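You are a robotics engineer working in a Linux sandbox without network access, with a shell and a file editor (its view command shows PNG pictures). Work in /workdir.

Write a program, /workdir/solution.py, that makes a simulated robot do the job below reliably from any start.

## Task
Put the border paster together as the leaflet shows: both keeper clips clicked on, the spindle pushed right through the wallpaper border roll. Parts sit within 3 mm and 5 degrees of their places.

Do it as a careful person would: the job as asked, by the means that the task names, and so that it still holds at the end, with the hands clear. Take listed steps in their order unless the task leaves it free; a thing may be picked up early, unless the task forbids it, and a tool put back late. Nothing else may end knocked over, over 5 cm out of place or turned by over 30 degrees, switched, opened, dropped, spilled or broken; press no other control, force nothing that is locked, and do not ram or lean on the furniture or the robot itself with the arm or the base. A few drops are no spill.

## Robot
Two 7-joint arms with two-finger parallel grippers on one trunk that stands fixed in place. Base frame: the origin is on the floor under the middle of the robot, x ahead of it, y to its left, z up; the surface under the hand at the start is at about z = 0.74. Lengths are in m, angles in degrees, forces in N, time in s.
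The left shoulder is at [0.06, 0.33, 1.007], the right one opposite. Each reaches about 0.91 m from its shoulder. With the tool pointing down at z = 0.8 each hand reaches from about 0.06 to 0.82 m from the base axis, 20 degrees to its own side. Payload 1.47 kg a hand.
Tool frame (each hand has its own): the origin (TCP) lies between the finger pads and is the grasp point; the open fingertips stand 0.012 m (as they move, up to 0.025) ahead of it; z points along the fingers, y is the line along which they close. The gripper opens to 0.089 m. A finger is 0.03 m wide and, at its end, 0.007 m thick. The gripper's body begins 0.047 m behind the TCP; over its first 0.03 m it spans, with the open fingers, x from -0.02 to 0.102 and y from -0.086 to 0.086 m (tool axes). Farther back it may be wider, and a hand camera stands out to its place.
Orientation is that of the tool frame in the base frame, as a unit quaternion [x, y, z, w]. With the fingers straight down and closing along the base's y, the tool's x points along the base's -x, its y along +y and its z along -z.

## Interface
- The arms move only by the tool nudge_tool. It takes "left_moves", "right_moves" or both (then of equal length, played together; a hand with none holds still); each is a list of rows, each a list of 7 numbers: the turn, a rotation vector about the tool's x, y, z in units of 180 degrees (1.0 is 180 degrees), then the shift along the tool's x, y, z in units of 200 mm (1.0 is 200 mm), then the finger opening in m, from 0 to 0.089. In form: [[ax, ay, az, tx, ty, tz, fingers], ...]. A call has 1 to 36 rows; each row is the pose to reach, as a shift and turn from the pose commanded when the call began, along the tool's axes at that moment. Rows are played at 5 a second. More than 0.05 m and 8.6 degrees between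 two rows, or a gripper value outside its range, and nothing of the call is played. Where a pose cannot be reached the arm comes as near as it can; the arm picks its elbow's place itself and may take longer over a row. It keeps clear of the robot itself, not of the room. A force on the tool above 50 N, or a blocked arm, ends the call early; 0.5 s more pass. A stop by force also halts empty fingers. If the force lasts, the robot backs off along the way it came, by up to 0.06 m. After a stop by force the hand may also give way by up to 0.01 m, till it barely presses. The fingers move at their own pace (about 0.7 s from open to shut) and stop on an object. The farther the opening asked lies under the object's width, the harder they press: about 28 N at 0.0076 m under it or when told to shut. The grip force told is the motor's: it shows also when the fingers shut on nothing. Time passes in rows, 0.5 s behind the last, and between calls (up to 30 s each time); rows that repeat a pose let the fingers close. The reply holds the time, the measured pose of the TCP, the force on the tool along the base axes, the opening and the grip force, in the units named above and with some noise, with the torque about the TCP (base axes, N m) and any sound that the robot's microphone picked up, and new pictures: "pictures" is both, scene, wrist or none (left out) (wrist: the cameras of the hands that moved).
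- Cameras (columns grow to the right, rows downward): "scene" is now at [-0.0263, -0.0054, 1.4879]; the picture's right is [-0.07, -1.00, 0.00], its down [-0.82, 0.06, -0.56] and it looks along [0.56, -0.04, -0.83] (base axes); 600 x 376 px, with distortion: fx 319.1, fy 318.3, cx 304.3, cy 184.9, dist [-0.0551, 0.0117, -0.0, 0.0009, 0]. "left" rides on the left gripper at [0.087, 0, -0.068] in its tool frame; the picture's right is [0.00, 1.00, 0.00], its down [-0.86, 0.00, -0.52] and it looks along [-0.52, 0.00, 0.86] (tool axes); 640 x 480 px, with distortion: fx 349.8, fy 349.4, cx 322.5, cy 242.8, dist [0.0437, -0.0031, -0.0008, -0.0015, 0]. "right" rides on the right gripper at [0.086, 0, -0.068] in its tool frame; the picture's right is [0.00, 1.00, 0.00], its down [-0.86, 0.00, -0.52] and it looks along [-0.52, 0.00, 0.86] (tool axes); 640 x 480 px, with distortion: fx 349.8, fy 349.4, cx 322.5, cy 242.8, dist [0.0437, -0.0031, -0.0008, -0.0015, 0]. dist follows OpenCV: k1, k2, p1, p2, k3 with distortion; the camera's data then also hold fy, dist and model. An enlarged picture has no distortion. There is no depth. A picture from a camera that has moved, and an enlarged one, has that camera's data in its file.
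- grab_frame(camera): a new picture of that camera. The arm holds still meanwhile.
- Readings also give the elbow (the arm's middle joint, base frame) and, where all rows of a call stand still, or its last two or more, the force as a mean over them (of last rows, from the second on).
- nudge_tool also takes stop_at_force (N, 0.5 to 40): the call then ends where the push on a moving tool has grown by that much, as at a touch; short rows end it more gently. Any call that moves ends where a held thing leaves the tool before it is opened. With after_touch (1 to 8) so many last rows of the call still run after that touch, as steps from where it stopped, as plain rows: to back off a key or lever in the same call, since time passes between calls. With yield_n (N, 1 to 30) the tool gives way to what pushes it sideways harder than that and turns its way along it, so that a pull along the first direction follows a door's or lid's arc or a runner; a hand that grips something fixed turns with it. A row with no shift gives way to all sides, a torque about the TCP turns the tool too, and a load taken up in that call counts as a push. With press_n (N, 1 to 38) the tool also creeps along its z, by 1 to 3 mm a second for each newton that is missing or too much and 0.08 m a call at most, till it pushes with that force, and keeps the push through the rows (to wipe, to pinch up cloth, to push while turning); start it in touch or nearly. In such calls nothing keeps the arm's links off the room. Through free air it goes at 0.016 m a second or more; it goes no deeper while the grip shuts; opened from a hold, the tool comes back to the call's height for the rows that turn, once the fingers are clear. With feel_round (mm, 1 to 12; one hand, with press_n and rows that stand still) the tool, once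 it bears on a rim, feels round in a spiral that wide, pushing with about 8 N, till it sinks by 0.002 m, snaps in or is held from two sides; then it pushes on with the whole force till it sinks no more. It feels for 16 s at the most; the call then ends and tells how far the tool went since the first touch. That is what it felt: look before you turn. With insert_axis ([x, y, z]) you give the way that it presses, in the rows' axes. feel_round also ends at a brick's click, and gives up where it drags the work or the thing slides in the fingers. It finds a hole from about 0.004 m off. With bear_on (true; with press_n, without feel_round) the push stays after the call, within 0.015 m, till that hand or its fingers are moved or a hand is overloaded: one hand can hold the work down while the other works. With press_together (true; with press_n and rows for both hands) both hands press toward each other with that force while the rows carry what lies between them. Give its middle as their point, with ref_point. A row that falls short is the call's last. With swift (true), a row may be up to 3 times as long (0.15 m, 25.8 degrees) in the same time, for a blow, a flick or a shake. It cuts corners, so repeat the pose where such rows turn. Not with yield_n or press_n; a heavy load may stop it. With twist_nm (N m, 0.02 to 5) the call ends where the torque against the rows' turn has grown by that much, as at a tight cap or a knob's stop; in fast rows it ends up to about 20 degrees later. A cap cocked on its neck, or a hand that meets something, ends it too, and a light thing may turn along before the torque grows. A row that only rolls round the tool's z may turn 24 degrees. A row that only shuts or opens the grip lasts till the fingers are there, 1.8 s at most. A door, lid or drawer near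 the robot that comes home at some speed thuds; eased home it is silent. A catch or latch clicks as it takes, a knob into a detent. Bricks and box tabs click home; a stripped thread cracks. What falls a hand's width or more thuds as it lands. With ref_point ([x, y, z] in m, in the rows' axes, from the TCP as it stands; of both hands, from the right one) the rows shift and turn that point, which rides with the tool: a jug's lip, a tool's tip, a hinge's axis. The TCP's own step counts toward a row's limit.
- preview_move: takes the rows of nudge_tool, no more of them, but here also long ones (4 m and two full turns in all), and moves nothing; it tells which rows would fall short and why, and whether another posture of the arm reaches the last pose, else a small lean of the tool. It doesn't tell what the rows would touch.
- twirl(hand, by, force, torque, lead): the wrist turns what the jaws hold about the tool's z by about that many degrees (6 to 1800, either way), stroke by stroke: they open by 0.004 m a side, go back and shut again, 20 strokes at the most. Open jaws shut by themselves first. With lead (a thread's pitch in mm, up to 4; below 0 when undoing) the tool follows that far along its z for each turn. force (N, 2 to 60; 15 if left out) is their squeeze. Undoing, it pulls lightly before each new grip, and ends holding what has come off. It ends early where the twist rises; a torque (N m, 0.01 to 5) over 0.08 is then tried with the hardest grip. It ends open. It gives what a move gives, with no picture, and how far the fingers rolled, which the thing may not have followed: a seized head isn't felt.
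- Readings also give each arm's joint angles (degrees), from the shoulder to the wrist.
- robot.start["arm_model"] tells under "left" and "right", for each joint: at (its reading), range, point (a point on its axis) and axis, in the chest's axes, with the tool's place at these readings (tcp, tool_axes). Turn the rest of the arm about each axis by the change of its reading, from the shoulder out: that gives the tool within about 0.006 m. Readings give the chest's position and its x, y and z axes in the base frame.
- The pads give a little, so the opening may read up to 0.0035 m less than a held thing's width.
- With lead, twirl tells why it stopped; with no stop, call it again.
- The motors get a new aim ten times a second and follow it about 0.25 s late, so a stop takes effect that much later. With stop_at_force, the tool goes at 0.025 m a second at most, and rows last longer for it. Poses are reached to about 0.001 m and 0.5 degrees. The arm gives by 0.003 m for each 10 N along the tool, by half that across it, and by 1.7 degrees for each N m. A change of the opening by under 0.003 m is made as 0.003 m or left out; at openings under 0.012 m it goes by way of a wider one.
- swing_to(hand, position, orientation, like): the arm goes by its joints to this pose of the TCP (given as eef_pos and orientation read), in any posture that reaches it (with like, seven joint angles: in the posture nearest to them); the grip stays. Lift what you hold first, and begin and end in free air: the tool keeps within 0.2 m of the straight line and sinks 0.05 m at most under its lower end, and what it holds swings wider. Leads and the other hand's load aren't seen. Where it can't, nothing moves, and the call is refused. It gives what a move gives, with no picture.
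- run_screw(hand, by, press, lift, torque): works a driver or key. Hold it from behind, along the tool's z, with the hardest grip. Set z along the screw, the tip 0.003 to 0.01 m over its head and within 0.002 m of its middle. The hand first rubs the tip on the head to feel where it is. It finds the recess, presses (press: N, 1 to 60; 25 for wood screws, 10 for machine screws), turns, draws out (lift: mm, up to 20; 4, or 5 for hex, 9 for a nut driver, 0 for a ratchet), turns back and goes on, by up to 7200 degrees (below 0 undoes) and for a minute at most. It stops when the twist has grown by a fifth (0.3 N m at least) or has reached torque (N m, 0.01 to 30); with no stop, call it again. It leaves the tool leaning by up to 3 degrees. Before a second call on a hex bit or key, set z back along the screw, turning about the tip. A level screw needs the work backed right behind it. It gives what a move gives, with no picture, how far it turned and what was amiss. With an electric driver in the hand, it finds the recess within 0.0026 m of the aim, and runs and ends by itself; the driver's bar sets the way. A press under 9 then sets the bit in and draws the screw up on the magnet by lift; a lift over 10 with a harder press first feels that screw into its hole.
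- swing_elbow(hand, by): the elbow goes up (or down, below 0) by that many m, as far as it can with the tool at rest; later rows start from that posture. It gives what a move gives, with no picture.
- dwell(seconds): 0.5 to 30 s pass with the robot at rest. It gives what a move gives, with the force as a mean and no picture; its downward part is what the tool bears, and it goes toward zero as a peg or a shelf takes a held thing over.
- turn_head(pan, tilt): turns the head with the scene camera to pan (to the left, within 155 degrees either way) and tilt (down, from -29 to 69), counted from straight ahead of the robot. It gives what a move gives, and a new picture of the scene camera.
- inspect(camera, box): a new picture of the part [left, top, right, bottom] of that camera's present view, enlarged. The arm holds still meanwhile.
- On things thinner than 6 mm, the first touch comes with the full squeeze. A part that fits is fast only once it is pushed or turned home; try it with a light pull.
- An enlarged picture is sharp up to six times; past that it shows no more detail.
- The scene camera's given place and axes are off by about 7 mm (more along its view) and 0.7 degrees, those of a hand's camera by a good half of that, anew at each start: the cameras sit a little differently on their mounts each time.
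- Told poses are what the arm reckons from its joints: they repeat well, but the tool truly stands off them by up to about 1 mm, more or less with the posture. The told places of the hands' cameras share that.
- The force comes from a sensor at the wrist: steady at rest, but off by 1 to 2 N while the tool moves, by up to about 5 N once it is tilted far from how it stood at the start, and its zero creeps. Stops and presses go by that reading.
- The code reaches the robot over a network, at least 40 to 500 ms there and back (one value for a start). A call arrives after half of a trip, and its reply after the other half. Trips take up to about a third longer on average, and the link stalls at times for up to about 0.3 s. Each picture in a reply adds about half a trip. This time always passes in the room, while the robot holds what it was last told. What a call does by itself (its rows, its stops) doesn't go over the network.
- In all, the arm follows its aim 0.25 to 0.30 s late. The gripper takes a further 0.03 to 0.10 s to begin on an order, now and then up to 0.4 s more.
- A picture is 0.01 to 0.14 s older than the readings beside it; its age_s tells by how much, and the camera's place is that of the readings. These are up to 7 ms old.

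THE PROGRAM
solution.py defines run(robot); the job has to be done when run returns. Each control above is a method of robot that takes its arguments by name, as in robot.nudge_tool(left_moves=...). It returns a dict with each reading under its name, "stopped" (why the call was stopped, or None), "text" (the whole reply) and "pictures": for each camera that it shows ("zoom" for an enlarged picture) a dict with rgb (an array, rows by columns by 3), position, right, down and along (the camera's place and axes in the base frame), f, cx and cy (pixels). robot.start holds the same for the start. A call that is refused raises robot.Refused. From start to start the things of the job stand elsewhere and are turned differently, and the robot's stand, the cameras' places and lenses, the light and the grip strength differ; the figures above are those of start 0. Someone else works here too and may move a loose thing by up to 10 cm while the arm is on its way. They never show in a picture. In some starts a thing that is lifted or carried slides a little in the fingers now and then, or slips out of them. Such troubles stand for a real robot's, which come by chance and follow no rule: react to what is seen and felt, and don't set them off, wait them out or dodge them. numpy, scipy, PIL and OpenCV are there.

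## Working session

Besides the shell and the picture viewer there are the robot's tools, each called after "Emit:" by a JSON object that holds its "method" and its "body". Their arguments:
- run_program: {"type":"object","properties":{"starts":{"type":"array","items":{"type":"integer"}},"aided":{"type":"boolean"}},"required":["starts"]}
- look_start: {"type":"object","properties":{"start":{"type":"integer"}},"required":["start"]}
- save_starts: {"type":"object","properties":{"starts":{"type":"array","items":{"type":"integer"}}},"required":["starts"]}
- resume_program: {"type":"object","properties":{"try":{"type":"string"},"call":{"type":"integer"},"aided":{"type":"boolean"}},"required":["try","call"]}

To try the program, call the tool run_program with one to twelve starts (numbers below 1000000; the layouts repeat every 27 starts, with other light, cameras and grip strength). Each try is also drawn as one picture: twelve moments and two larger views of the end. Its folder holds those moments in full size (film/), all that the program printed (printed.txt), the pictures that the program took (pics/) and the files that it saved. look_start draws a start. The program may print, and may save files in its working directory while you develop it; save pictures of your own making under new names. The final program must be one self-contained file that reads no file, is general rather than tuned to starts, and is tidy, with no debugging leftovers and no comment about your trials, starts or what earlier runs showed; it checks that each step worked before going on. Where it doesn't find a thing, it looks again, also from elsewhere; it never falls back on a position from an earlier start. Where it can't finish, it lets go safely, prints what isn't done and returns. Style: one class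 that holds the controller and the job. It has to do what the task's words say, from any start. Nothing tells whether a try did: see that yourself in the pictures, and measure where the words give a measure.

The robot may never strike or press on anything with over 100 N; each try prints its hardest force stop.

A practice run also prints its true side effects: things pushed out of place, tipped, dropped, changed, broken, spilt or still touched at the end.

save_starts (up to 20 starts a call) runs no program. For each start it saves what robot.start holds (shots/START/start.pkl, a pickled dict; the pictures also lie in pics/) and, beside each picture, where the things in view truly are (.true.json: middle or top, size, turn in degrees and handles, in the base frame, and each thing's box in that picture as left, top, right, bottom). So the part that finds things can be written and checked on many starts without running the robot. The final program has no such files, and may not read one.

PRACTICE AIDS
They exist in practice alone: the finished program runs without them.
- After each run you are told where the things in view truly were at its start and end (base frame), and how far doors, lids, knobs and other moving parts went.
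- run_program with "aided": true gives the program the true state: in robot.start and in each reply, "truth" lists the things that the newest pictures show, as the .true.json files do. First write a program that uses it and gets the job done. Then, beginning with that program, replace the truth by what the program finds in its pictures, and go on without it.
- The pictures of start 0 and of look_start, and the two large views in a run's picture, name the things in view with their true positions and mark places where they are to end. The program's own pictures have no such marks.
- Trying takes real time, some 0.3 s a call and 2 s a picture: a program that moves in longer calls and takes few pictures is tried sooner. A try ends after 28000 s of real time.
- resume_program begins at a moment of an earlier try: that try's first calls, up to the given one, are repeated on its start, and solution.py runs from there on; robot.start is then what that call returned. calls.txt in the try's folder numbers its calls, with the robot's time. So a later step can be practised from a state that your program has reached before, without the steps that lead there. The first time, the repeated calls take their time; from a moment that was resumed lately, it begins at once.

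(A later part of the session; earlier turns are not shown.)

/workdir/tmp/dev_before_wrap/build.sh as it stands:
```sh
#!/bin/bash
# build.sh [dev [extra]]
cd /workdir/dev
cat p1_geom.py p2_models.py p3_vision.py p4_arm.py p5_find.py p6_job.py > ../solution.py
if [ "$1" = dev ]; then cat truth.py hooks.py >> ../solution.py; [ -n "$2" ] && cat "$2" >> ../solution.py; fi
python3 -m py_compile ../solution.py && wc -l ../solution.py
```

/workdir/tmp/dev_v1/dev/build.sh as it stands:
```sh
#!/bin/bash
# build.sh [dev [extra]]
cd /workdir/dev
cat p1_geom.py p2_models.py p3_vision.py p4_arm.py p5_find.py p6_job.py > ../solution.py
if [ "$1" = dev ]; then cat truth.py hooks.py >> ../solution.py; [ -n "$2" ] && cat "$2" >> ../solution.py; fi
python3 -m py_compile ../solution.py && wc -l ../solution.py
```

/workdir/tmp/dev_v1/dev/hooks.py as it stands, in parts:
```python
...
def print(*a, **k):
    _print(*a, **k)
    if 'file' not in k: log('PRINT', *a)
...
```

```bash
cd /workdir; cat > tmp/seq.py <<'E'
import sys,glob,json
d='/workdir/runs/'+sys.argv[1]; t0,t1=float(sys.argv[2]),float(sys.argv[3])
calls=[l.split() for l in open(d+'/calls.txt')]
pics=[p for p in sorted(glob.glob(d+'/pics/*.json')) if not p.split('/')[-1].startswith('000')]
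i=0; line=''; tp=0
for c in calls:
    t=float(c[1]); k={'nudge_tool':'n','swing_to':'S'}.get(c[3],'')
    if c[3] in('grab_frame','turn_head'):
        j=json.load(open(pics[i])); 
        if t0<t<t1: print(f"{line} #{c[0]} {t:.0f}s {pics[i].split('/')[-1][:5]} {[round(x,2) for x in j['position']]}")
        i+=1; line=''
    else: line+=f'{k}{t-tp:.1f} '
    tp=t
E
python3 tmp/seq.py 041_start255 295 950
```

```text
S8.6  #121 303s 151_l [0.63, 0.02, 1.04]
S4.4  #123 308s 153_l [0.39, 0.02, 1.04]
S5.0  #125 313s 155_l [0.63, 0.22, 1.04]
S6.8  #127 320s 158_l [0.39, 0.22, 1.04]
S7.9 S2.1  #130 331s 161_r [0.4, -0.38, 1.05]
S4.6  #132 336s 163_r [0.4, -0.14, 1.05]
S18.1  #134 354s 166_r [0.41, -0.26, 1.06]
S5.2  #136 360s 168_r [0.35, -0.42, 1.02]
S7.2  #138 367s 170_r [0.35, -0.1, 1.02]
S18.4 S4.0 n2.7  #142 393s 175_l [0.27, -0.32, 0.91]
n4.4 n3.6 n1.7  #146 403s 179_l [0.27, -0.32, 0.84]
n2.8 n2.2 S1.2 n1.5  #151 411s 185_l [0.35, -0.27, 0.96]
n3.0 n5.5  #154 420s 188_l [0.35, -0.27, 0.88]
n2.8 n1.3 n1.3  #158 426s 192_l [0.35, -0.27, 0.93]
n3.3 S4.1 n1.4 n1.8  #163 437s 198_l [0.34, 0.43, 0.93]
n6.3 n3.7 n1.8  #167 449s 202_l [0.34, 0.43, 0.86]
n2.8 n1.4 S2.3  #171 456s 206_l [0.42, -0.21, 0.96]
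n5.2  #173 461s 209_l [0.42, -0.21, 0.9]
n3.0 n2.3  #176 467s 212_l [0.42, -0.21, 0.88]
n2.9 n1.2 n1.4  #180 473s 216_l [0.42, -0.21, 0.94]
n4.5 S2.1 n1.4 n1.5  #185 483s 221_l [0.5, -0.3, 0.92]
n3.6 S2.8 S2.8 n1.3 n1.2  #191 495s 228_l [0.35, -0.23, 0.92]
n3.2 n3.7 n1.7  #195 504s 232_l [0.34, -0.23, 0.85]
n2.7 n2.3 S3.5 S3.7 n1.1  #201 518s 239_l [0.35, -0.04, 0.97]
n2.9 n3.9  #204 525s 242_l [0.35, -0.04, 0.91]
n2.8 n1.3 n1.3  #208 530s 246_l [0.35, -0.04, 0.97]
S4.3 n1.5  #211 537s 249_l [0.3, 0.17, 0.92]
n2.4 n3.7 n1.7  #215 545s 254_l [0.29, 0.16, 0.85]
n2.9 n1.4 S2.5  #219 552s 258_l [0.47, -0.14, 0.97]
n3.1 n4.0  #222 560s 261_l [0.47, -0.14, 0.91]
n2.5 n1.2 n1.5  #226 565s 265_l [0.47, -0.14, 0.97]
S4.5 S3.1 n1.5  #230 575s 270_l [0.39, 0.26, 0.93]
n7.0 n3.6 n1.5  #234 587s 274_l [0.39, 0.26, 0.86]
n2.8 n1.5 S3.4  #238 595s 278_l [0.42, -0.21, 0.95]
n4.5 n2.3 n3.3  #242 606s 283_l [0.42, -0.21, 0.91]
n2.9 n1.4 n1.3  #246 612s 287_l [0.42, -0.21, 0.97]
S12.3 n1.5  #249 626s 290_l [0.18, -0.29, 0.91]
n3.2 n3.7 n2.0  #253 635s 294_l [0.18, -0.29, 0.84]
n2.6 n1.5 S3.3 S3.3  #258 646s 300_l [0.35, -0.04, 0.96]
n2.6 n2.5 n1.3 n1.3 n1.2 n1.4 n1.3 n1.3 n1.3 n1.3 n1.3 n1.5 n1.3 n1.2  #273 668s 315_l [0.35, -0.04, 0.99]
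S13.4 n1.2  #276 683s 319_l [0.36, -0.32, 0.89]
n6.4 n3.7 n1.7  #280 695s 323_l [0.36, -0.31, 0.82]
n2.6 n2.2 S2.6 n1.3  #285 704s 328_l [0.34, -0.28, 0.93]
n2.7 n2.7 n1.3 n1.4 n1.3 n1.3 n1.3 n1.3 n1.3 n1.4 n1.3 n1.3 n1.3 n1.5 n1.4 n1.3  #302 728s 346_l [0.34, -0.29, 0.97]
S11.9 S2.8 n1.6  #306 745s 350_l [0.57, -0.1, 0.91]
n4.7 n3.7 n1.8  #310 756s 355_l [0.57, -0.09, 0.84]
n2.6 n2.4 S2.9 n1.5  #315 765s 360_l [0.37, -0.24, 0.96]
n3.9  #317 770s 362_l [0.37, -0.24, 0.92]
n2.8 n3.1  #320 776s 365_l [0.37, -0.24, 0.89]
n2.3 n1.2 n1.3  #324 781s 369_l [0.37, -0.24, 0.95]
S4.7 n1.6  #327 788s 372_l [0.45, 0.25, 0.93]
n2.5 n3.8 n1.6  #331 796s 377_l [0.45, 0.25, 0.86]
n2.8 S3.4  #334 803s 380_l [0.45, -0.17, 0.95]
n3.9  #336 807s 382_l [0.45, -0.17, 0.92]
n3.4 n2.2 n3.4  #340 816s 386_l [0.45, -0.18, 0.88]
n3.3 n1.3 n1.3  #344 822s 390_l [0.45, -0.18, 0.94]
S7.1 S2.7 n1.5  #348 834s 394_r [0.52, -0.38, 0.92]
n2.8 n3.8 n1.7  #352 843s 399_r [0.52, -0.38, 0.85]
n2.7 n2.0 S2.6 n1.1  #357 852s 404_r [0.48, -0.13, 0.96]
n5.6  #359 858s 406_r [0.48, -0.13, 0.89]
n2.6 n2.3  #362 863s 409_r [0.48, -0.13, 0.87]
n2.6 n1.2 n1.3  #366 868s 413_r [0.48, -0.13, 0.93]
S6.7 n1.5  #369 877s 416_r [0.49, 0.32, 0.93]
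n3.4 n3.8 n1.7  #373 886s 421_r [0.5, 0.31, 0.86]
n2.7 n1.5 S3.3  #377 894s 425_r [0.58, -0.21, 0.96]
n4.7  #379 899s 427_r [0.58, -0.21, 0.87]
n4.6 n4.4 n4.5 n2.5 n2.4 n2.0  #386 920s 434_r [0.43, -0.09, 0.87]
n2.2 n1.4 n1.3  #390 925s 438_r [0.43, -0.09, 0.93]
 #391 926s 439_r [0.43, -0.09, 0.93]
S3.8 S3.1 n1.9  #395 935s 444_r [0.38, -0.29, 1.01]
 #396 937s 445_r [0.38, -0.29, 1.01]
```

```bash
cd /workdir; python3 tmp/seq.py 041_start258 100 950; grep -h REFUSED runs/03[123]*/log.txt runs/039*/log.txt | cut -c1-200 | head -20; grep -c REFUSED runs/03[123]*/log.txt runs/039*/log.txt | tr '\n' ' '
```

```text
S33.7 n1.2  #41 110s 052_r [0.42, -0.27, 0.91]
n2.0 n3.4 n1.4  #45 117s 057_r [0.42, -0.27, 0.85]
n2.3 n1.9 S2.4 n1.5  #50 125s 063_r [0.52, -0.06, 0.96]
n5.3  #52 131s 066_r [0.52, -0.06, 0.87]
n2.5 n2.0  #55 135s 069_r [0.52, -0.06, 0.85]
n2.1 n0.9 n1.0  #59 139s 074_r [0.52, -0.06, 0.91]
n3.5 S3.1 S3.1 n1.0 n1.2  #65 151s 081_r [0.53, -0.1, 0.91]
n1.6 n3.3 n1.2  #69 157s 086_r [0.53, -0.1, 0.84]
n2.3 n1.9 S1.5 n1.0  #74 164s 091_r [0.43, -0.06, 0.96]
n2.5 n5.0  #77 172s 095_r [0.43, -0.06, 0.88]
n2.1 n1.0 n1.0  #81 176s 100_r [0.43, -0.06, 0.93]
n3.0 S2.2 n2.2 n1.2  #86 185s 105_r [0.21, -0.03, 0.91]
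n1.6 n3.4 n1.4  #90 191s 110_r [0.21, -0.03, 0.84]
n2.4 n1.4 S2.0  #94 197s 115_r [0.43, 0.1, 0.96]
n2.7 n5.0  #97 205s 118_r [0.43, 0.1, 0.88]
n2.4 n1.0 n1.0  #101 209s 123_r [0.43, 0.1, 0.93]
n2.4 S2.9 n1.4 n1.4  #106 217s 128_r [0.3, 0.32, 0.92]
n6.0 n3.4 n1.2  #110 228s 133_r [0.3, 0.32, 0.85]
n2.4 n1.9 S1.4 n0.9  #115 235s 138_r [0.52, 0.11, 0.96]
n4.5  #117 239s 141_r [0.52, 0.11, 0.9]
n2.6 n2.0  #120 244s 144_r [0.52, 0.11, 0.88]
n2.3 n0.9 n1.0  #124 248s 148_r [0.52, 0.11, 0.94]
n3.4 S2.1 n1.0 n1.2  #129 256s 154_r [0.53, -0.17, 0.92]
n1.5 n3.4 n1.4  #133 263s 158_r [0.52, -0.18, 0.85]
n2.3 n1.0 S1.5 S3.0 S2.9 n1.6  #140 275s 166_r [0.54, 0.02, 1.05]
S5.1  #142 280s 168_r [0.58, -0.16, 1.02]
S4.3  #144 284s 171_r [0.58, 0.05, 1.03]
S3.5  #146 288s 173_r [0.57, -0.06, 1.05]
S3.1  #148 291s 175_r [0.52, -0.22, 1.02]
S3.7 S2.6  #151 297s 178_r [0.52, 0.1, 1.02]
S12.8 S2.6 n1.4  #155 314s 183_r [0.43, -0.39, 0.92]
n1.8 n3.4 n1.4  #159 321s 187_r [0.43, -0.39, 0.85]
n2.3 n1.7 S3.6 S3.5  #164 332s 193_r [0.43, -0.06, 0.96]
n2.4 n1.6 n3.9  #168 340s 197_r [0.43, -0.06, 0.91]
n1.8 n1.0 n0.9  #172 344s 201_r [0.43, -0.06, 0.97]
S7.8 S3.2 n1.4  #176 356s 206_r [0.61, -0.32, 0.91]
n1.2 n3.4 n1.2  #180 362s 210_r [0.61, -0.32, 0.84]
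n2.4 S3.4  #183 368s 213_r [0.6, -0.25, 0.9]
n3.8 n1.2 n1.0 n1.2  #188 375s 219_r [0.6, -0.25, 0.9]
S4.2 n1.2  #191 381s 222_r [0.51, -0.13, 0.86]
n3.0 n3.6 n1.4  #195 389s 226_r [0.51, -0.13, 0.79]
n2.6 n1.4 S1.7 S2.0 n1.0  #201 398s 233_r [0.51, -0.29, 0.93]
n4.0 n1.1 n1.2 n1.0  #206 405s 238_r [0.51, -0.3, 0.93]
n3.2 S3.8 n1.1 n1.0  #211 414s 244_r [0.6, -0.25, 0.92]
n1.6 n3.5 n1.4  #215 421s 248_r [0.6, -0.25, 0.85]
n2.2 n1.5 S1.6  #219 426s 252_r [0.6, 0.1, 0.97]
n2.6 n3.4  #222 432s 255_r [0.61, 0.1, 0.91]
n2.5 n1.0 n1.1  #226 437s 260_r [0.6, 0.1, 0.97]
S4.2 n1.4  #229 442s 263_r [0.41, 0.15, 0.93]
n8.0 n3.4 n1.4  #233 455s 267_r [0.41, 0.15, 0.86]
n2.3 n2.2 S1.4  #237 461s 272_r [0.52, -0.06, 0.95]
n3.9 n2.0  #240 467s 275_r [0.52, -0.06, 0.91]
n2.5 n1.0 n1.0  #244 472s 279_r [0.52, -0.06, 0.97]
S7.2 n1.2  #247 480s 282_r [0.49, -0.33, 0.91]
n1.7 n3.4 n1.2  #251 486s 287_r [0.49, -0.33, 0.84]
n2.1 S2.4  #254 491s 290_r [0.6, -0.06, 0.96]
n2.3 n2.4 n1.0 n1.0 n1.0 n1.0 n1.0 n1.0 n1.0 n1.0 n1.0 n1.9 n1.0 n1.0  #269 509s 305_r [0.6, -0.06, 0.99]
S5.7 n1.2  #272 516s 309_r [0.43, -0.13, 0.88]
n2.6 n3.4 n1.4  #276 523s 313_r [0.43, -0.13, 0.81]
n2.1 n2.0 S3.1 n1.0  #281 532s 318_r [0.41, 0.1, 0.93]
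n2.2 n2.2 n1.0 n1.0 n1.0 n0.9 n1.0 n1.0 n1.0 n1.0 n1.0 n1.0 n1.0 n1.0 n1.2 n1.0 n0.9  #299 551s 337_r [0.41, 0.1, 0.97]
S3.6 S3.0 n1.4  #303 559s 341_r [0.58, -0.0, 1.05]
S10.7 S2.0 n1.3 S2.5  #308 576s 347_l [0.54, 0.02, 1.05]
S14.1 n1.4  #311 591s 350_l [0.3, -0.25, 0.91]
n4.4 n3.4 n1.4  #315 600s 354_l [0.3, -0.25, 0.84]
n2.2 n1.9 S2.8 n1.7  #320 609s 360_l [0.57, 0.12, 0.95]
n3.2  #322 612s 362_l [0.57, 0.13, 0.91]
n2.0 n2.6  #325 617s 365_l [0.57, 0.13, 0.88]
n2.1 n1.0 n1.0  #329 621s 369_l [0.57, 0.13, 0.94]
n6.8 S2.7 S2.6 n1.2 n1.2  #335 636s 376_l [0.53, 0.13, 0.93]
n3.8 n3.4 n1.4  #339 644s 380_l [0.53, 0.13, 0.86]
n2.2 S1.6  #342 648s 383_l [0.34, 0.13, 0.92]
n4.0 n1.2 n1.0 n1.0  #347 655s 388_l [0.34, 0.13, 0.92]
S6.9 n1.2  #350 664s 391_l [0.53, 0.24, 0.91]
n3.4 n3.4 n1.4  #354 672s 396_l [0.53, 0.24, 0.84]
n2.3 n2.1 S2.7 n1.0  #359 680s 401_l [0.47, 0.1, 0.95]
n3.3  #361 683s 403_l [0.47, 0.1, 0.92]
n2.4 n2.2  #364 688s 406_l [0.47, 0.1, 0.89]
n2.0 n1.0 n1.0  #368 692s 410_l [0.47, 0.1, 0.95]
S8.0 S3.4 n0.9  #372 704s 414_l [0.33, -0.06, 0.96]
n2.1 n3.4 n1.2 n7.9 n1.8 n1.6 n1.0 n1.0  #381 725s 424_l [0.47, -0.16, 0.95]
n5.0 n1.0  #384 731s 427_l [0.46, -0.16, 0.96]
n2.4 n3.4 n1.2 n3.4 n1.3 n0.9 n1.0  #392 744s 436_l [0.52, -0.17, 0.95]
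S5.8 S1.5 n1.2  #396 753s 440_r [0.58, -0.49, 0.92]
n2.5 n3.4 n1.4  #400 760s 444_r [0.58, -0.49, 0.85]
n2.2 S2.9  #403 766s 447_r [0.43, -0.01, 0.96]
n5.0  #405 771s 449_r [0.43, -0.01, 0.89]
n2.4 n1.8  #408 775s 452_r [0.43, -0.01, 0.87]
n3.1 n1.0 n1.0  #412 780s 456_r [0.43, -0.01, 0.92]
n4.5 S2.4 n1.2 n1.1  #417 789s 462_r [0.34, 0.22, 0.93]
n2.2 n3.4 n1.4  #421 796s 466_r [0.34, 0.22, 0.86]
n2.3 n1.8 S3.4 n1.0  #426 805s 471_r [0.33, 0.07, 0.95]
n4.4  #428 809s 473_r [0.33, 0.07, 0.87]
n4.1 n4.2 n4.2 n2.2 n2.1 n1.6  #435 828s 481_r [0.48, -0.05, 0.87]
n2.1 n1.0 n1.0  #439 832s 485_r [0.48, -0.05, 0.93]
 #440 833s 486_r [0.48, -0.05, 0.93]
n1.3 S1.9 n1.6  #444 837s 490_r [0.65, -0.05, 1.0]
 #445 839s 491_r [0.65, -0.05, 1.0]
[671]    REFUSED swing_to it found no way there; nothing moved left [0.75 0.21 0.89] [11. 42.  0. 72. -4. 55.  7.] from [ 13.  70.  -1.  29.  12.  60. 100.]
[673]    REFUSED swing_to it found no way there; nothing moved left [0.73 0.21 0.92] [11. 35.  1. 79. -3. 55.  6.] from [13. 58. -1. 45. 13. 56. 99.]
[675]    REFUSED swing_to it found no way there; nothing moved left [0.73 0.21 0.95] [10. 35.  1. 74. -3. 60.  6.] from [ 13.  59.  -2.  38.  12.  62. 100.]
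[175]    REFUSED swing_to it found no way there; nothing moved right [ 0.36 -0.6   1.04] [-42. -15.   0. 120.  -0.  74.   0.] from [22. 52. -2. 49.  2. 80. 19.]
runs/031_start105/log.txt:0 runs/031_start24/log.txt:0 runs/031_start51/log.txt:0 runs/031_start78/log.txt:0 runs/032_start132/log.txt:3 runs/032_start159/log.txt:0 runs/032_start186/log.txt:0 runs/032_start195/log.txt:0 runs/032_start24/log.txt:1 runs/033_start236/log.txt:0 runs/033_start237/log.txt:0 runs/033_start238/log.txt:0 runs/033_start239/log.txt:0 runs/033_start26/log.txt:0 runs/033_start53/log.txt:0 runs/039_start1022/log.txt:0 runs/039_start1031/log.txt:0 runs/039_start1032/log.txt:0 runs/039_start1049/log.txt:0 runs/039_start1059/log.txt:0 runs/039_start249/log.txt:0 
```

```bash
cd /workdir; dev/build.sh; md5sum solution.py dev/final_v3.py; wc -l solution.py; grep -n "def " dev/p6_job.py | head -120
```

```text
2246 ../solution.py
7e686794bca8fd3d355d0be1b3fbbe99  solution.py
7e686794bca8fd3d355d0be1b3fbbe99  dev/final_v3.py
2246 solution.py
8:    def __init__(self, robot):
31:    def tool(self, hand):
36:    def joints(self, hand):
39:    def opening(self, hand):
42:    def force(self, hand):
46:    def frame(self):
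51:    def play(self, hand, poses, **options):
71:    def glide(self, hand, pose, step=0.03):
82:    def feel_to(self, hand, *poses, step=4 * MM, force=6):
88:    def feel_round(self, hand, force):
94:    def ease(self, hand):
100:    def press_till_snap(self, hand):
107:    def set_opening(self, hand, opening):
111:    def close_on(self, hand, pinch):
116:    def check_held(self):
124:    def cloud(self, but=()):
130:    def room(self, tool, boxes, cloud):
134:    def path_room(self, hand, tools, cloud):
144:    def swing_is_clear(self, hand, start, end, cloud):
150:    def swing(self, hand, pose, joints):
166:    def lifted(self, hand, pose, joints, height, cloud):
176:    def routes(self, hand, goal, joints, cloud):
194:    def travel(self, hand, goal, joints=None):
216:    def park(self, hand):
224:    def look(self, hand):
239:    def look_at(self, target, bearing, slope, distance, hands=None):
257:    def others(self, name):
262:    def loose(self):
266:    def fitted(self):
269:    def unfound(self):
272:    def move_frame_to(self, pose):
277:    def set_place(self, thing, place):
283:    def lose(self, thing):
287:    def remeasure(self, view, thing):
304:    def note(self, name, pose, view):
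311:    def discover(self, views, names, earlier=()):
334:    def note_leaflet(self, views, margin):
340:    def take_stock(self, views):
346:    def observe(self, view, wanted=None, earlier=()):
356:    def search(self, name):
379:    def same_way_up(self, name, pose):
384:    def find_frame(self):
401:    def calibrate(self, hand):
418:    def observe_frame(self, view):
422:    def survey(self):
435:    def stance(self, hand, tools, pinch, gaps, cloud):
460:    def best_stance(self, hand, poses, way, grip, pinch, gaps, cloud):
470:    def way_up(self, tool):
475:    def way_out(self, tool):
479:    def is_covered(self, thing, but=()):
486:    def picks(self, thing, goals=(), but=(), is_fetch=False):
507:    def plan(self, thing, goals, way, picks=None):
521:    def goals_in_frame(self, kind, place):
532:    def plan_fitting(self, thing, place):
538:    def has_access(self, kind, place):
545:    def is_in_frame(self, thing):
549:    def on_worktop(self, points):
552:    def free_poses(self, thing, lie):
577:    def helpful_pose(self, thing, lie, helps):
594:    def take(self, name, planner):
623:    def lift(self):
638:    def let_go(self, gap):
645:    def measure_held(self):
657:    def measure_frame(self, view):
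666:    def set_down(self, pose, joints):
676:    def set_aside(self, thing, pose):
677:        def planner(part):
686:    def held_at(self, place, up=0.0, out=0.0):
690:    def is_at(self, kind, pose, place, distance, degrees):
694:    def hover(self, plan, out=0.0):
706:    def lag(self, hand):
710:    def lower_in(self, plan):
751:    def push_through(self, plan):
783:    def is_seen_at(self, thing, place, views):
797:    def check_fitted(self, thing):
803:    def fit_part(self, thing, place):
812:    def can_be_righted(self, thing):
817:    def clear_way(self, thing, place):
838:    def plan_handover(self, thing):
840:        def offset(grip):
857:    def hand_over(self, thing):
884:    def plan_drag(self, pinch, path):
902:    def choose_drag(self, steps):
919:    def drag_frame(self, steps):
930:    def advance(self, steps):
967:    def put_back(self):
978:    def attempt(self, action, *arguments):
986:    def prepare(self):
995:    def work(self, steps):
1008:    def run(self):
1015:    def finish(self, steps):
1024:def run(robot):
```

```bash
cd /workdir; sed -n 1,256p dev/p6_job.py
```

```text
# ---------------------------------------------------------------- the job

class PasterJob:
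    """Drives the robot through the leaflet's steps. A setback is raised as a RuntimeError."""

    def __init__(self, robot):
        self.robot = robot
        self.state = robot.start
        self.kinds = make_kinds()
        self.roster = {kind.name + suffix: kind for kind in self.kinds.values()
                       for suffix in ([""] if kind.count == 1 else [" 1", " 2"])}
        chest = np.array(self.state["chest position"])
        self.arms = {hand: make_arm(self.state["arm_model"][hand], chest) for hand in HANDS}
        self.aims = {hand: self.tool(hand) for hand in HANDS}
        self.openings = dict.fromkeys(HANDS, WIDE_OPEN)
        self.mounts = dict.fromkeys(HANDS, CAMERA_MOUNT)
        self.tints = {camera: table_tint(picture) for camera, picture in self.state["pictures"].items()}
        self.table = 0.74
        self.things = {}
        self.held = None
        self.unloaded = np.zeros(3)
        self.active = None
        self.worktop = None
        self.barred = []
        self.refuted = []

    # ------------------------------------------------------------ readings

    def tool(self, hand):
        pose = shift(*self.state[hand + "_eef_pos"])
        pose[:3, :3] = Rotation.from_quat(self.state[hand + "_orientation"]).as_matrix()
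        return pose

    def joints(self, hand):
        return np.array(self.state[hand + "_joint angles"])

    def opening(self, hand):
        return self.state[hand + "_opening"]

    def force(self, hand):
        return np.array(self.state[hand + "_contact_force"])

    @property
    def frame(self):
        return self.things["frame"]

    # ------------------------------------------------------------ moving

    def play(self, hand, poses, **options):
        """Plays tool poses as rows. Returns whether they ran to the end."""
        for first in range(0, len(poses), 36):
            batch, start = poses[first:first + 36], self.aims[hand]
            rows = [[*(untwist(inverse(start) @ pose) / ([np.pi] * 3 + [0.2] * 3)), self.openings[hand]]
                    for pose in batch]
            self.state = self.robot.nudge_tool(**{hand + "_moves": np.array(rows).tolist()}, **options)
            self.aims[hand] = batch[-1]
            if self.state["stopped"]:
                # The commanded pose stays on the rows' line, as far along as the tool got.
                line = [start] + [pose for a, b in zip([start] + batch, batch) for pose in between(a, b, 0.3 * MM)]
                self.aims[hand] = min(line, key=lambda pose: gap_between(pose, self.tool(hand)))
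            # A hand that has given way is no longer aimed where it was sent.
            if np.linalg.norm(self.force(hand)) < 2.5 and gap_between(self.aims[hand], self.tool(hand)) > 3 * MM:
                self.aims[hand] = self.tool(hand)
            self.check_held()
            if self.state["stopped"]:
                return False
        return True

    def glide(self, hand, pose, step=0.03):
        """A straight move through free air."""
        for _ in range(2):
            has_run = self.play(hand, between(self.aims[hand], pose, step))
            if gap_between(self.tool(hand), pose) < 4 * MM:
                return
            self.aims[hand] = self.tool(hand)
            if not has_run:
                break
        raise RuntimeError("the arm did not get to its pose")

    def feel_to(self, hand, *poses, step=4 * MM, force=6):
        """Moves through the poses until something pushes back. Returns how far the tool is short of the last."""
        starts = (self.aims[hand],) + poses
        self.play(hand, [pose for a, b in zip(starts, poses) for pose in between(a, b, step)], stop_at_force=force)
        return np.linalg.norm((self.tool(hand) - poses[-1])[:3, 3])

    def feel_round(self, hand, force):
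        """Lets the held part feel for its opening in a small spiral, and presses it down."""
        downward = (-self.aims[hand][2, :3]).tolist()
        self.play(hand, [self.aims[hand]] * 12, press_n=force, feel_round=3, insert_axis=downward)
        self.aims[hand] = self.tool(hand)

    def ease(self, hand):
        """Takes the push or pull off a hand that bears down on something or has hold of it."""
        for _ in range(5):
            if abs(self.force(hand)[2] - self.unloaded[2]) > 2.5:
                self.play(hand, [raised(self.aims[hand], 0.3 * MM * (self.force(hand) - self.unloaded)[2])] * 2)

    def press_till_snap(self, hand):
        """Bears down harder and harder. Returns whether a snap was heard."""
        for _ in range(16):
            if "snap" not in self.state["text"] and self.force(hand)[2] - self.unloaded[2] < 29:
                self.play(hand, [raised(self.aims[hand], -1 * MM), raised(self.aims[hand], -2 * MM)])
        return "snap" in self.state["text"]

    def set_opening(self, hand, opening):
        self.openings[hand] = float(np.clip(opening, 0, WIDE_OPEN))
        self.play(hand, [self.aims[hand]] * 2)

    def close_on(self, hand, pinch):
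        """Closes the fingers. Returns whether they stop at the width of the thing."""
        self.set_opening(hand, pinch.least - 0.012)
        return pinch.least - 4 * MM < self.opening(hand) < pinch.width + 2 * MM

    def check_held(self):
        if self.held and self.opening(self.held.hand) < self.held.pinch.least - 5 * MM:
            thing, pose = self.things[self.held.name], self.tool(self.held.hand) @ self.held.grip
            thing.pose = at(pose, [*pose[:2, 3], self.table])
            self.lose(thing)
            self.held = None
            raise RuntimeError(f"the {thing.name} slipped out of the fingers")

    def cloud(self, but=()):
        """Points on all that stands about."""
        but = list(but) + ([self.held.name] if self.held else [])
        points = [apply(thing.pose, thing.kind.shape.skin) for name, thing in self.things.items() if name not in but]
        return np.vstack(points + [np.zeros((0, 3))])

    def room(self, tool, boxes, cloud):
        """The least gap between a hand's boxes and the table or the cloud."""
        return min(lowest(boxes, tool) - self.table, room_in(boxes, nearby(tool, cloud)))

    def path_room(self, hand, tools, cloud):
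        """The least gap round the hand and its load along these tool poses."""
        boxes = hand_boxes(self.opening(hand), self.opening(hand))
        rooms = [self.room(tool, boxes, cloud) for tool in tools]
        if self.held and self.held.hand == hand:
            bounds = self.things[self.held.name].kind.shape.bounds
            rooms += [min(room_in(bounds, apply(inverse(tool @ self.held.grip), cloud)),
                          lowest(bounds, tool @ self.held.grip) - self.table) for tool in tools]
        return min(rooms)

    def swing_is_clear(self, hand, start, end, cloud):
        shares = np.linspace(0, 1, 3 + int(np.abs(end - start).max() / 5))
        tools = [arm_chain(self.arms[hand], start + (end - start) * share)[0] for share in shares]
        heights = [tool[2, 3] for tool in tools]
        return min(heights) > min(heights[0], heights[-1]) - 0.04 and self.path_room(hand, tools, cloud) > 12 * MM

    def swing(self, hand, pose, joints):
        """Moves by the joints, a long way in two halves. Returns whether the hand arrived."""
        if np.abs(joints - self.joints(hand)).max() > 170:
            middle = (joints + self.joints(hand)) / 2
            if not self.swing(hand, arm_chain(self.arms[hand], middle)[0], middle):
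                return False
        try:
            self.state = self.robot.swing_to(hand=hand, position=pose[:3, 3].tolist(), like=joints.tolist(),
                                             orientation=Rotation.from_matrix(pose[:3, :3]).as_quat().tolist())
        except self.robot.Refused:
            return False
        arrived = gap_between(self.tool(hand), pose) < 3 * MM
        self.aims[hand] = pose if arrived else self.tool(hand)
        self.check_held()
        return arrived

    def lifted(self, hand, pose, joints, height, cloud):
        """The pose brought up to a height, with its joint angles, or None. Out of reach, it nears the shoulder too."""
        inward, by = unit((self.arms[hand].points[0] - pose[:3, 3]) * [1, 1, 0]), max(0, height - pose[2, 3])
        for slant in (0, 0.5, 1):
            high = shift(*(slant * by * inward)) @ raised(pose, by)
            near = posture(self.arms[hand], high, joints)
            if near is not None and (not slant or self.path_room(hand, between(pose, high, 0.01), cloud) > 3 * MM):
                return high, near
        return None

    def routes(self, hand, goal, joints, cloud):
        """Yields ways to the goal, the lowest first, as (pose, joint angles): up, across by swings, and down.

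        Where one swing will not do, two lead by way of a plain posture, or four short ones keep the hand from sagging.
        """
        for swings, level in itertools.product((1, 2, 4), (0, 0.1, 0.14, 0.17, 0.2, 0.24, 0.29, 0.35)):
            start, height = (self.aims[hand], self.joints(hand)), self.table + level
            stops = [start if height <= start[0][2, 3] else self.lifted(hand, *start, height, cloud),
                     self.lifted(hand, goal, joints, height, cloud)]
            for middle in np.linspace(stops[0][1], stops[1][1], swings + 1)[1:-1] if all(stops) else ():
                if swings == 2:
                    middle = np.r_[middle[0] + middle[2], 0, 0, 115, 0, 65, middle[6]]
                pose = arm_chain(self.arms[hand], middle)[0]
                pose = raised(pose, max(height, min(start[0][2, 3], goal[2, 3])) - pose[2, 3])
                stops.insert(-1, self.lifted(hand, pose, middle, 0, cloud))
            if all(stops):
                yield stops

    def travel(self, hand, goal, joints=None):
        """Brings a hand to a pose in free air, clear of all that is known."""
        if self.active not in (None, hand):
            self.park(self.active)
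        self.active = hand
        cloud = self.cloud()
        is_near = gap_between(self.aims[hand], goal) < 0.04
        if is_near and self.path_room(hand, between(self.aims[hand], goal, 0.01), cloud) > 0:
            return self.glide(hand, goal)
        for stops in self.routes(hand, goal, joints, cloud):
            if all(self.swing_is_clear(hand, a[1], b[1], cloud) for a, b in zip(stops, stops[1:])):
                if stops[0][0][2, 3] > self.aims[hand][2, 3] + 1 * MM:
                    self.glide(hand, stops[0][0], 0.02)
                if all(self.swing(hand, *stop) for stop in stops[1:]):
                    if stops[-1][0][2, 3] > goal[2, 3] + 1 * MM:
                        self.glide(hand, goal, 0.02)
                    return None
                if gap_between(self.aims[hand], stops[0][0]) > 5 * MM:
                    break
        self.barred.append((hand, goal))
        raise RuntimeError("found no way for the arm")

    def park(self, hand):
        side = np.sign(self.arms[hand].points[0, 1])
        self.active = hand
        self.travel(hand, shift(0.36, side * 0.6, self.table + 0.3) @ turn("z", 180 + side * 42) @ DOWN)
        self.active = None

    # ------------------------------------------------------------ seeing

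    def look(self, hand):
        """A picture from a hand's camera, with the fingers as screens."""
        picture = self.robot.grab_frame(camera=hand)["pictures"][hand]
        for thing in self.things.values():
            thing.view.layers.clear()
        # The camera's axes are told to more digits than the tool's.
        tool = at(told_pose(picture) @ inverse(CAMERA_MOUNT), self.state[hand + "_eef_pos"])
        doubt = ROUGH if self.mounts[hand] is CAMERA_MOUNT else SHARP
        view = make_view(picture, tool @ self.mounts[hand], doubt, self.tints[hand])
        view.tool = tool
        view.screens = [(finger_model(self.opening(hand)), tool), (link_model(self.opening(hand)), tool)]
        if self.held and self.held.hand == hand:
            self.things[self.held.name].pose = tool @ self.held.grip
        return view

    def look_at(self, target, bearing, slope, distance, hands=None):
        """A picture of the target from about that side, or None if no arm can get there."""
        if hands is None:
            hands = sorted(HANDS, key=lambda hand: abs(self.arms[hand].points[0, 1] - target[1])
                           - 0.3 * (hand == self.active))
        cloud = self.cloud()
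        for aside, steeper, hand in itertools.product((0, 25, -25, 50, -50), (0, 12, -12), hands):
            pose = camera_pose(np.array(target), bearing + aside, slope + steeper, distance)
            if posture(self.arms[hand], pose) is not None and self.path_room(hand, [pose], cloud) > 0.03:
                try:
                    self.travel(hand, pose)
                except RuntimeError:
                    continue
                if self.openings[hand] < WIDE_OPEN:
                    self.set_opening(hand, WIDE_OPEN)
                return self.look(hand)
        return None
```

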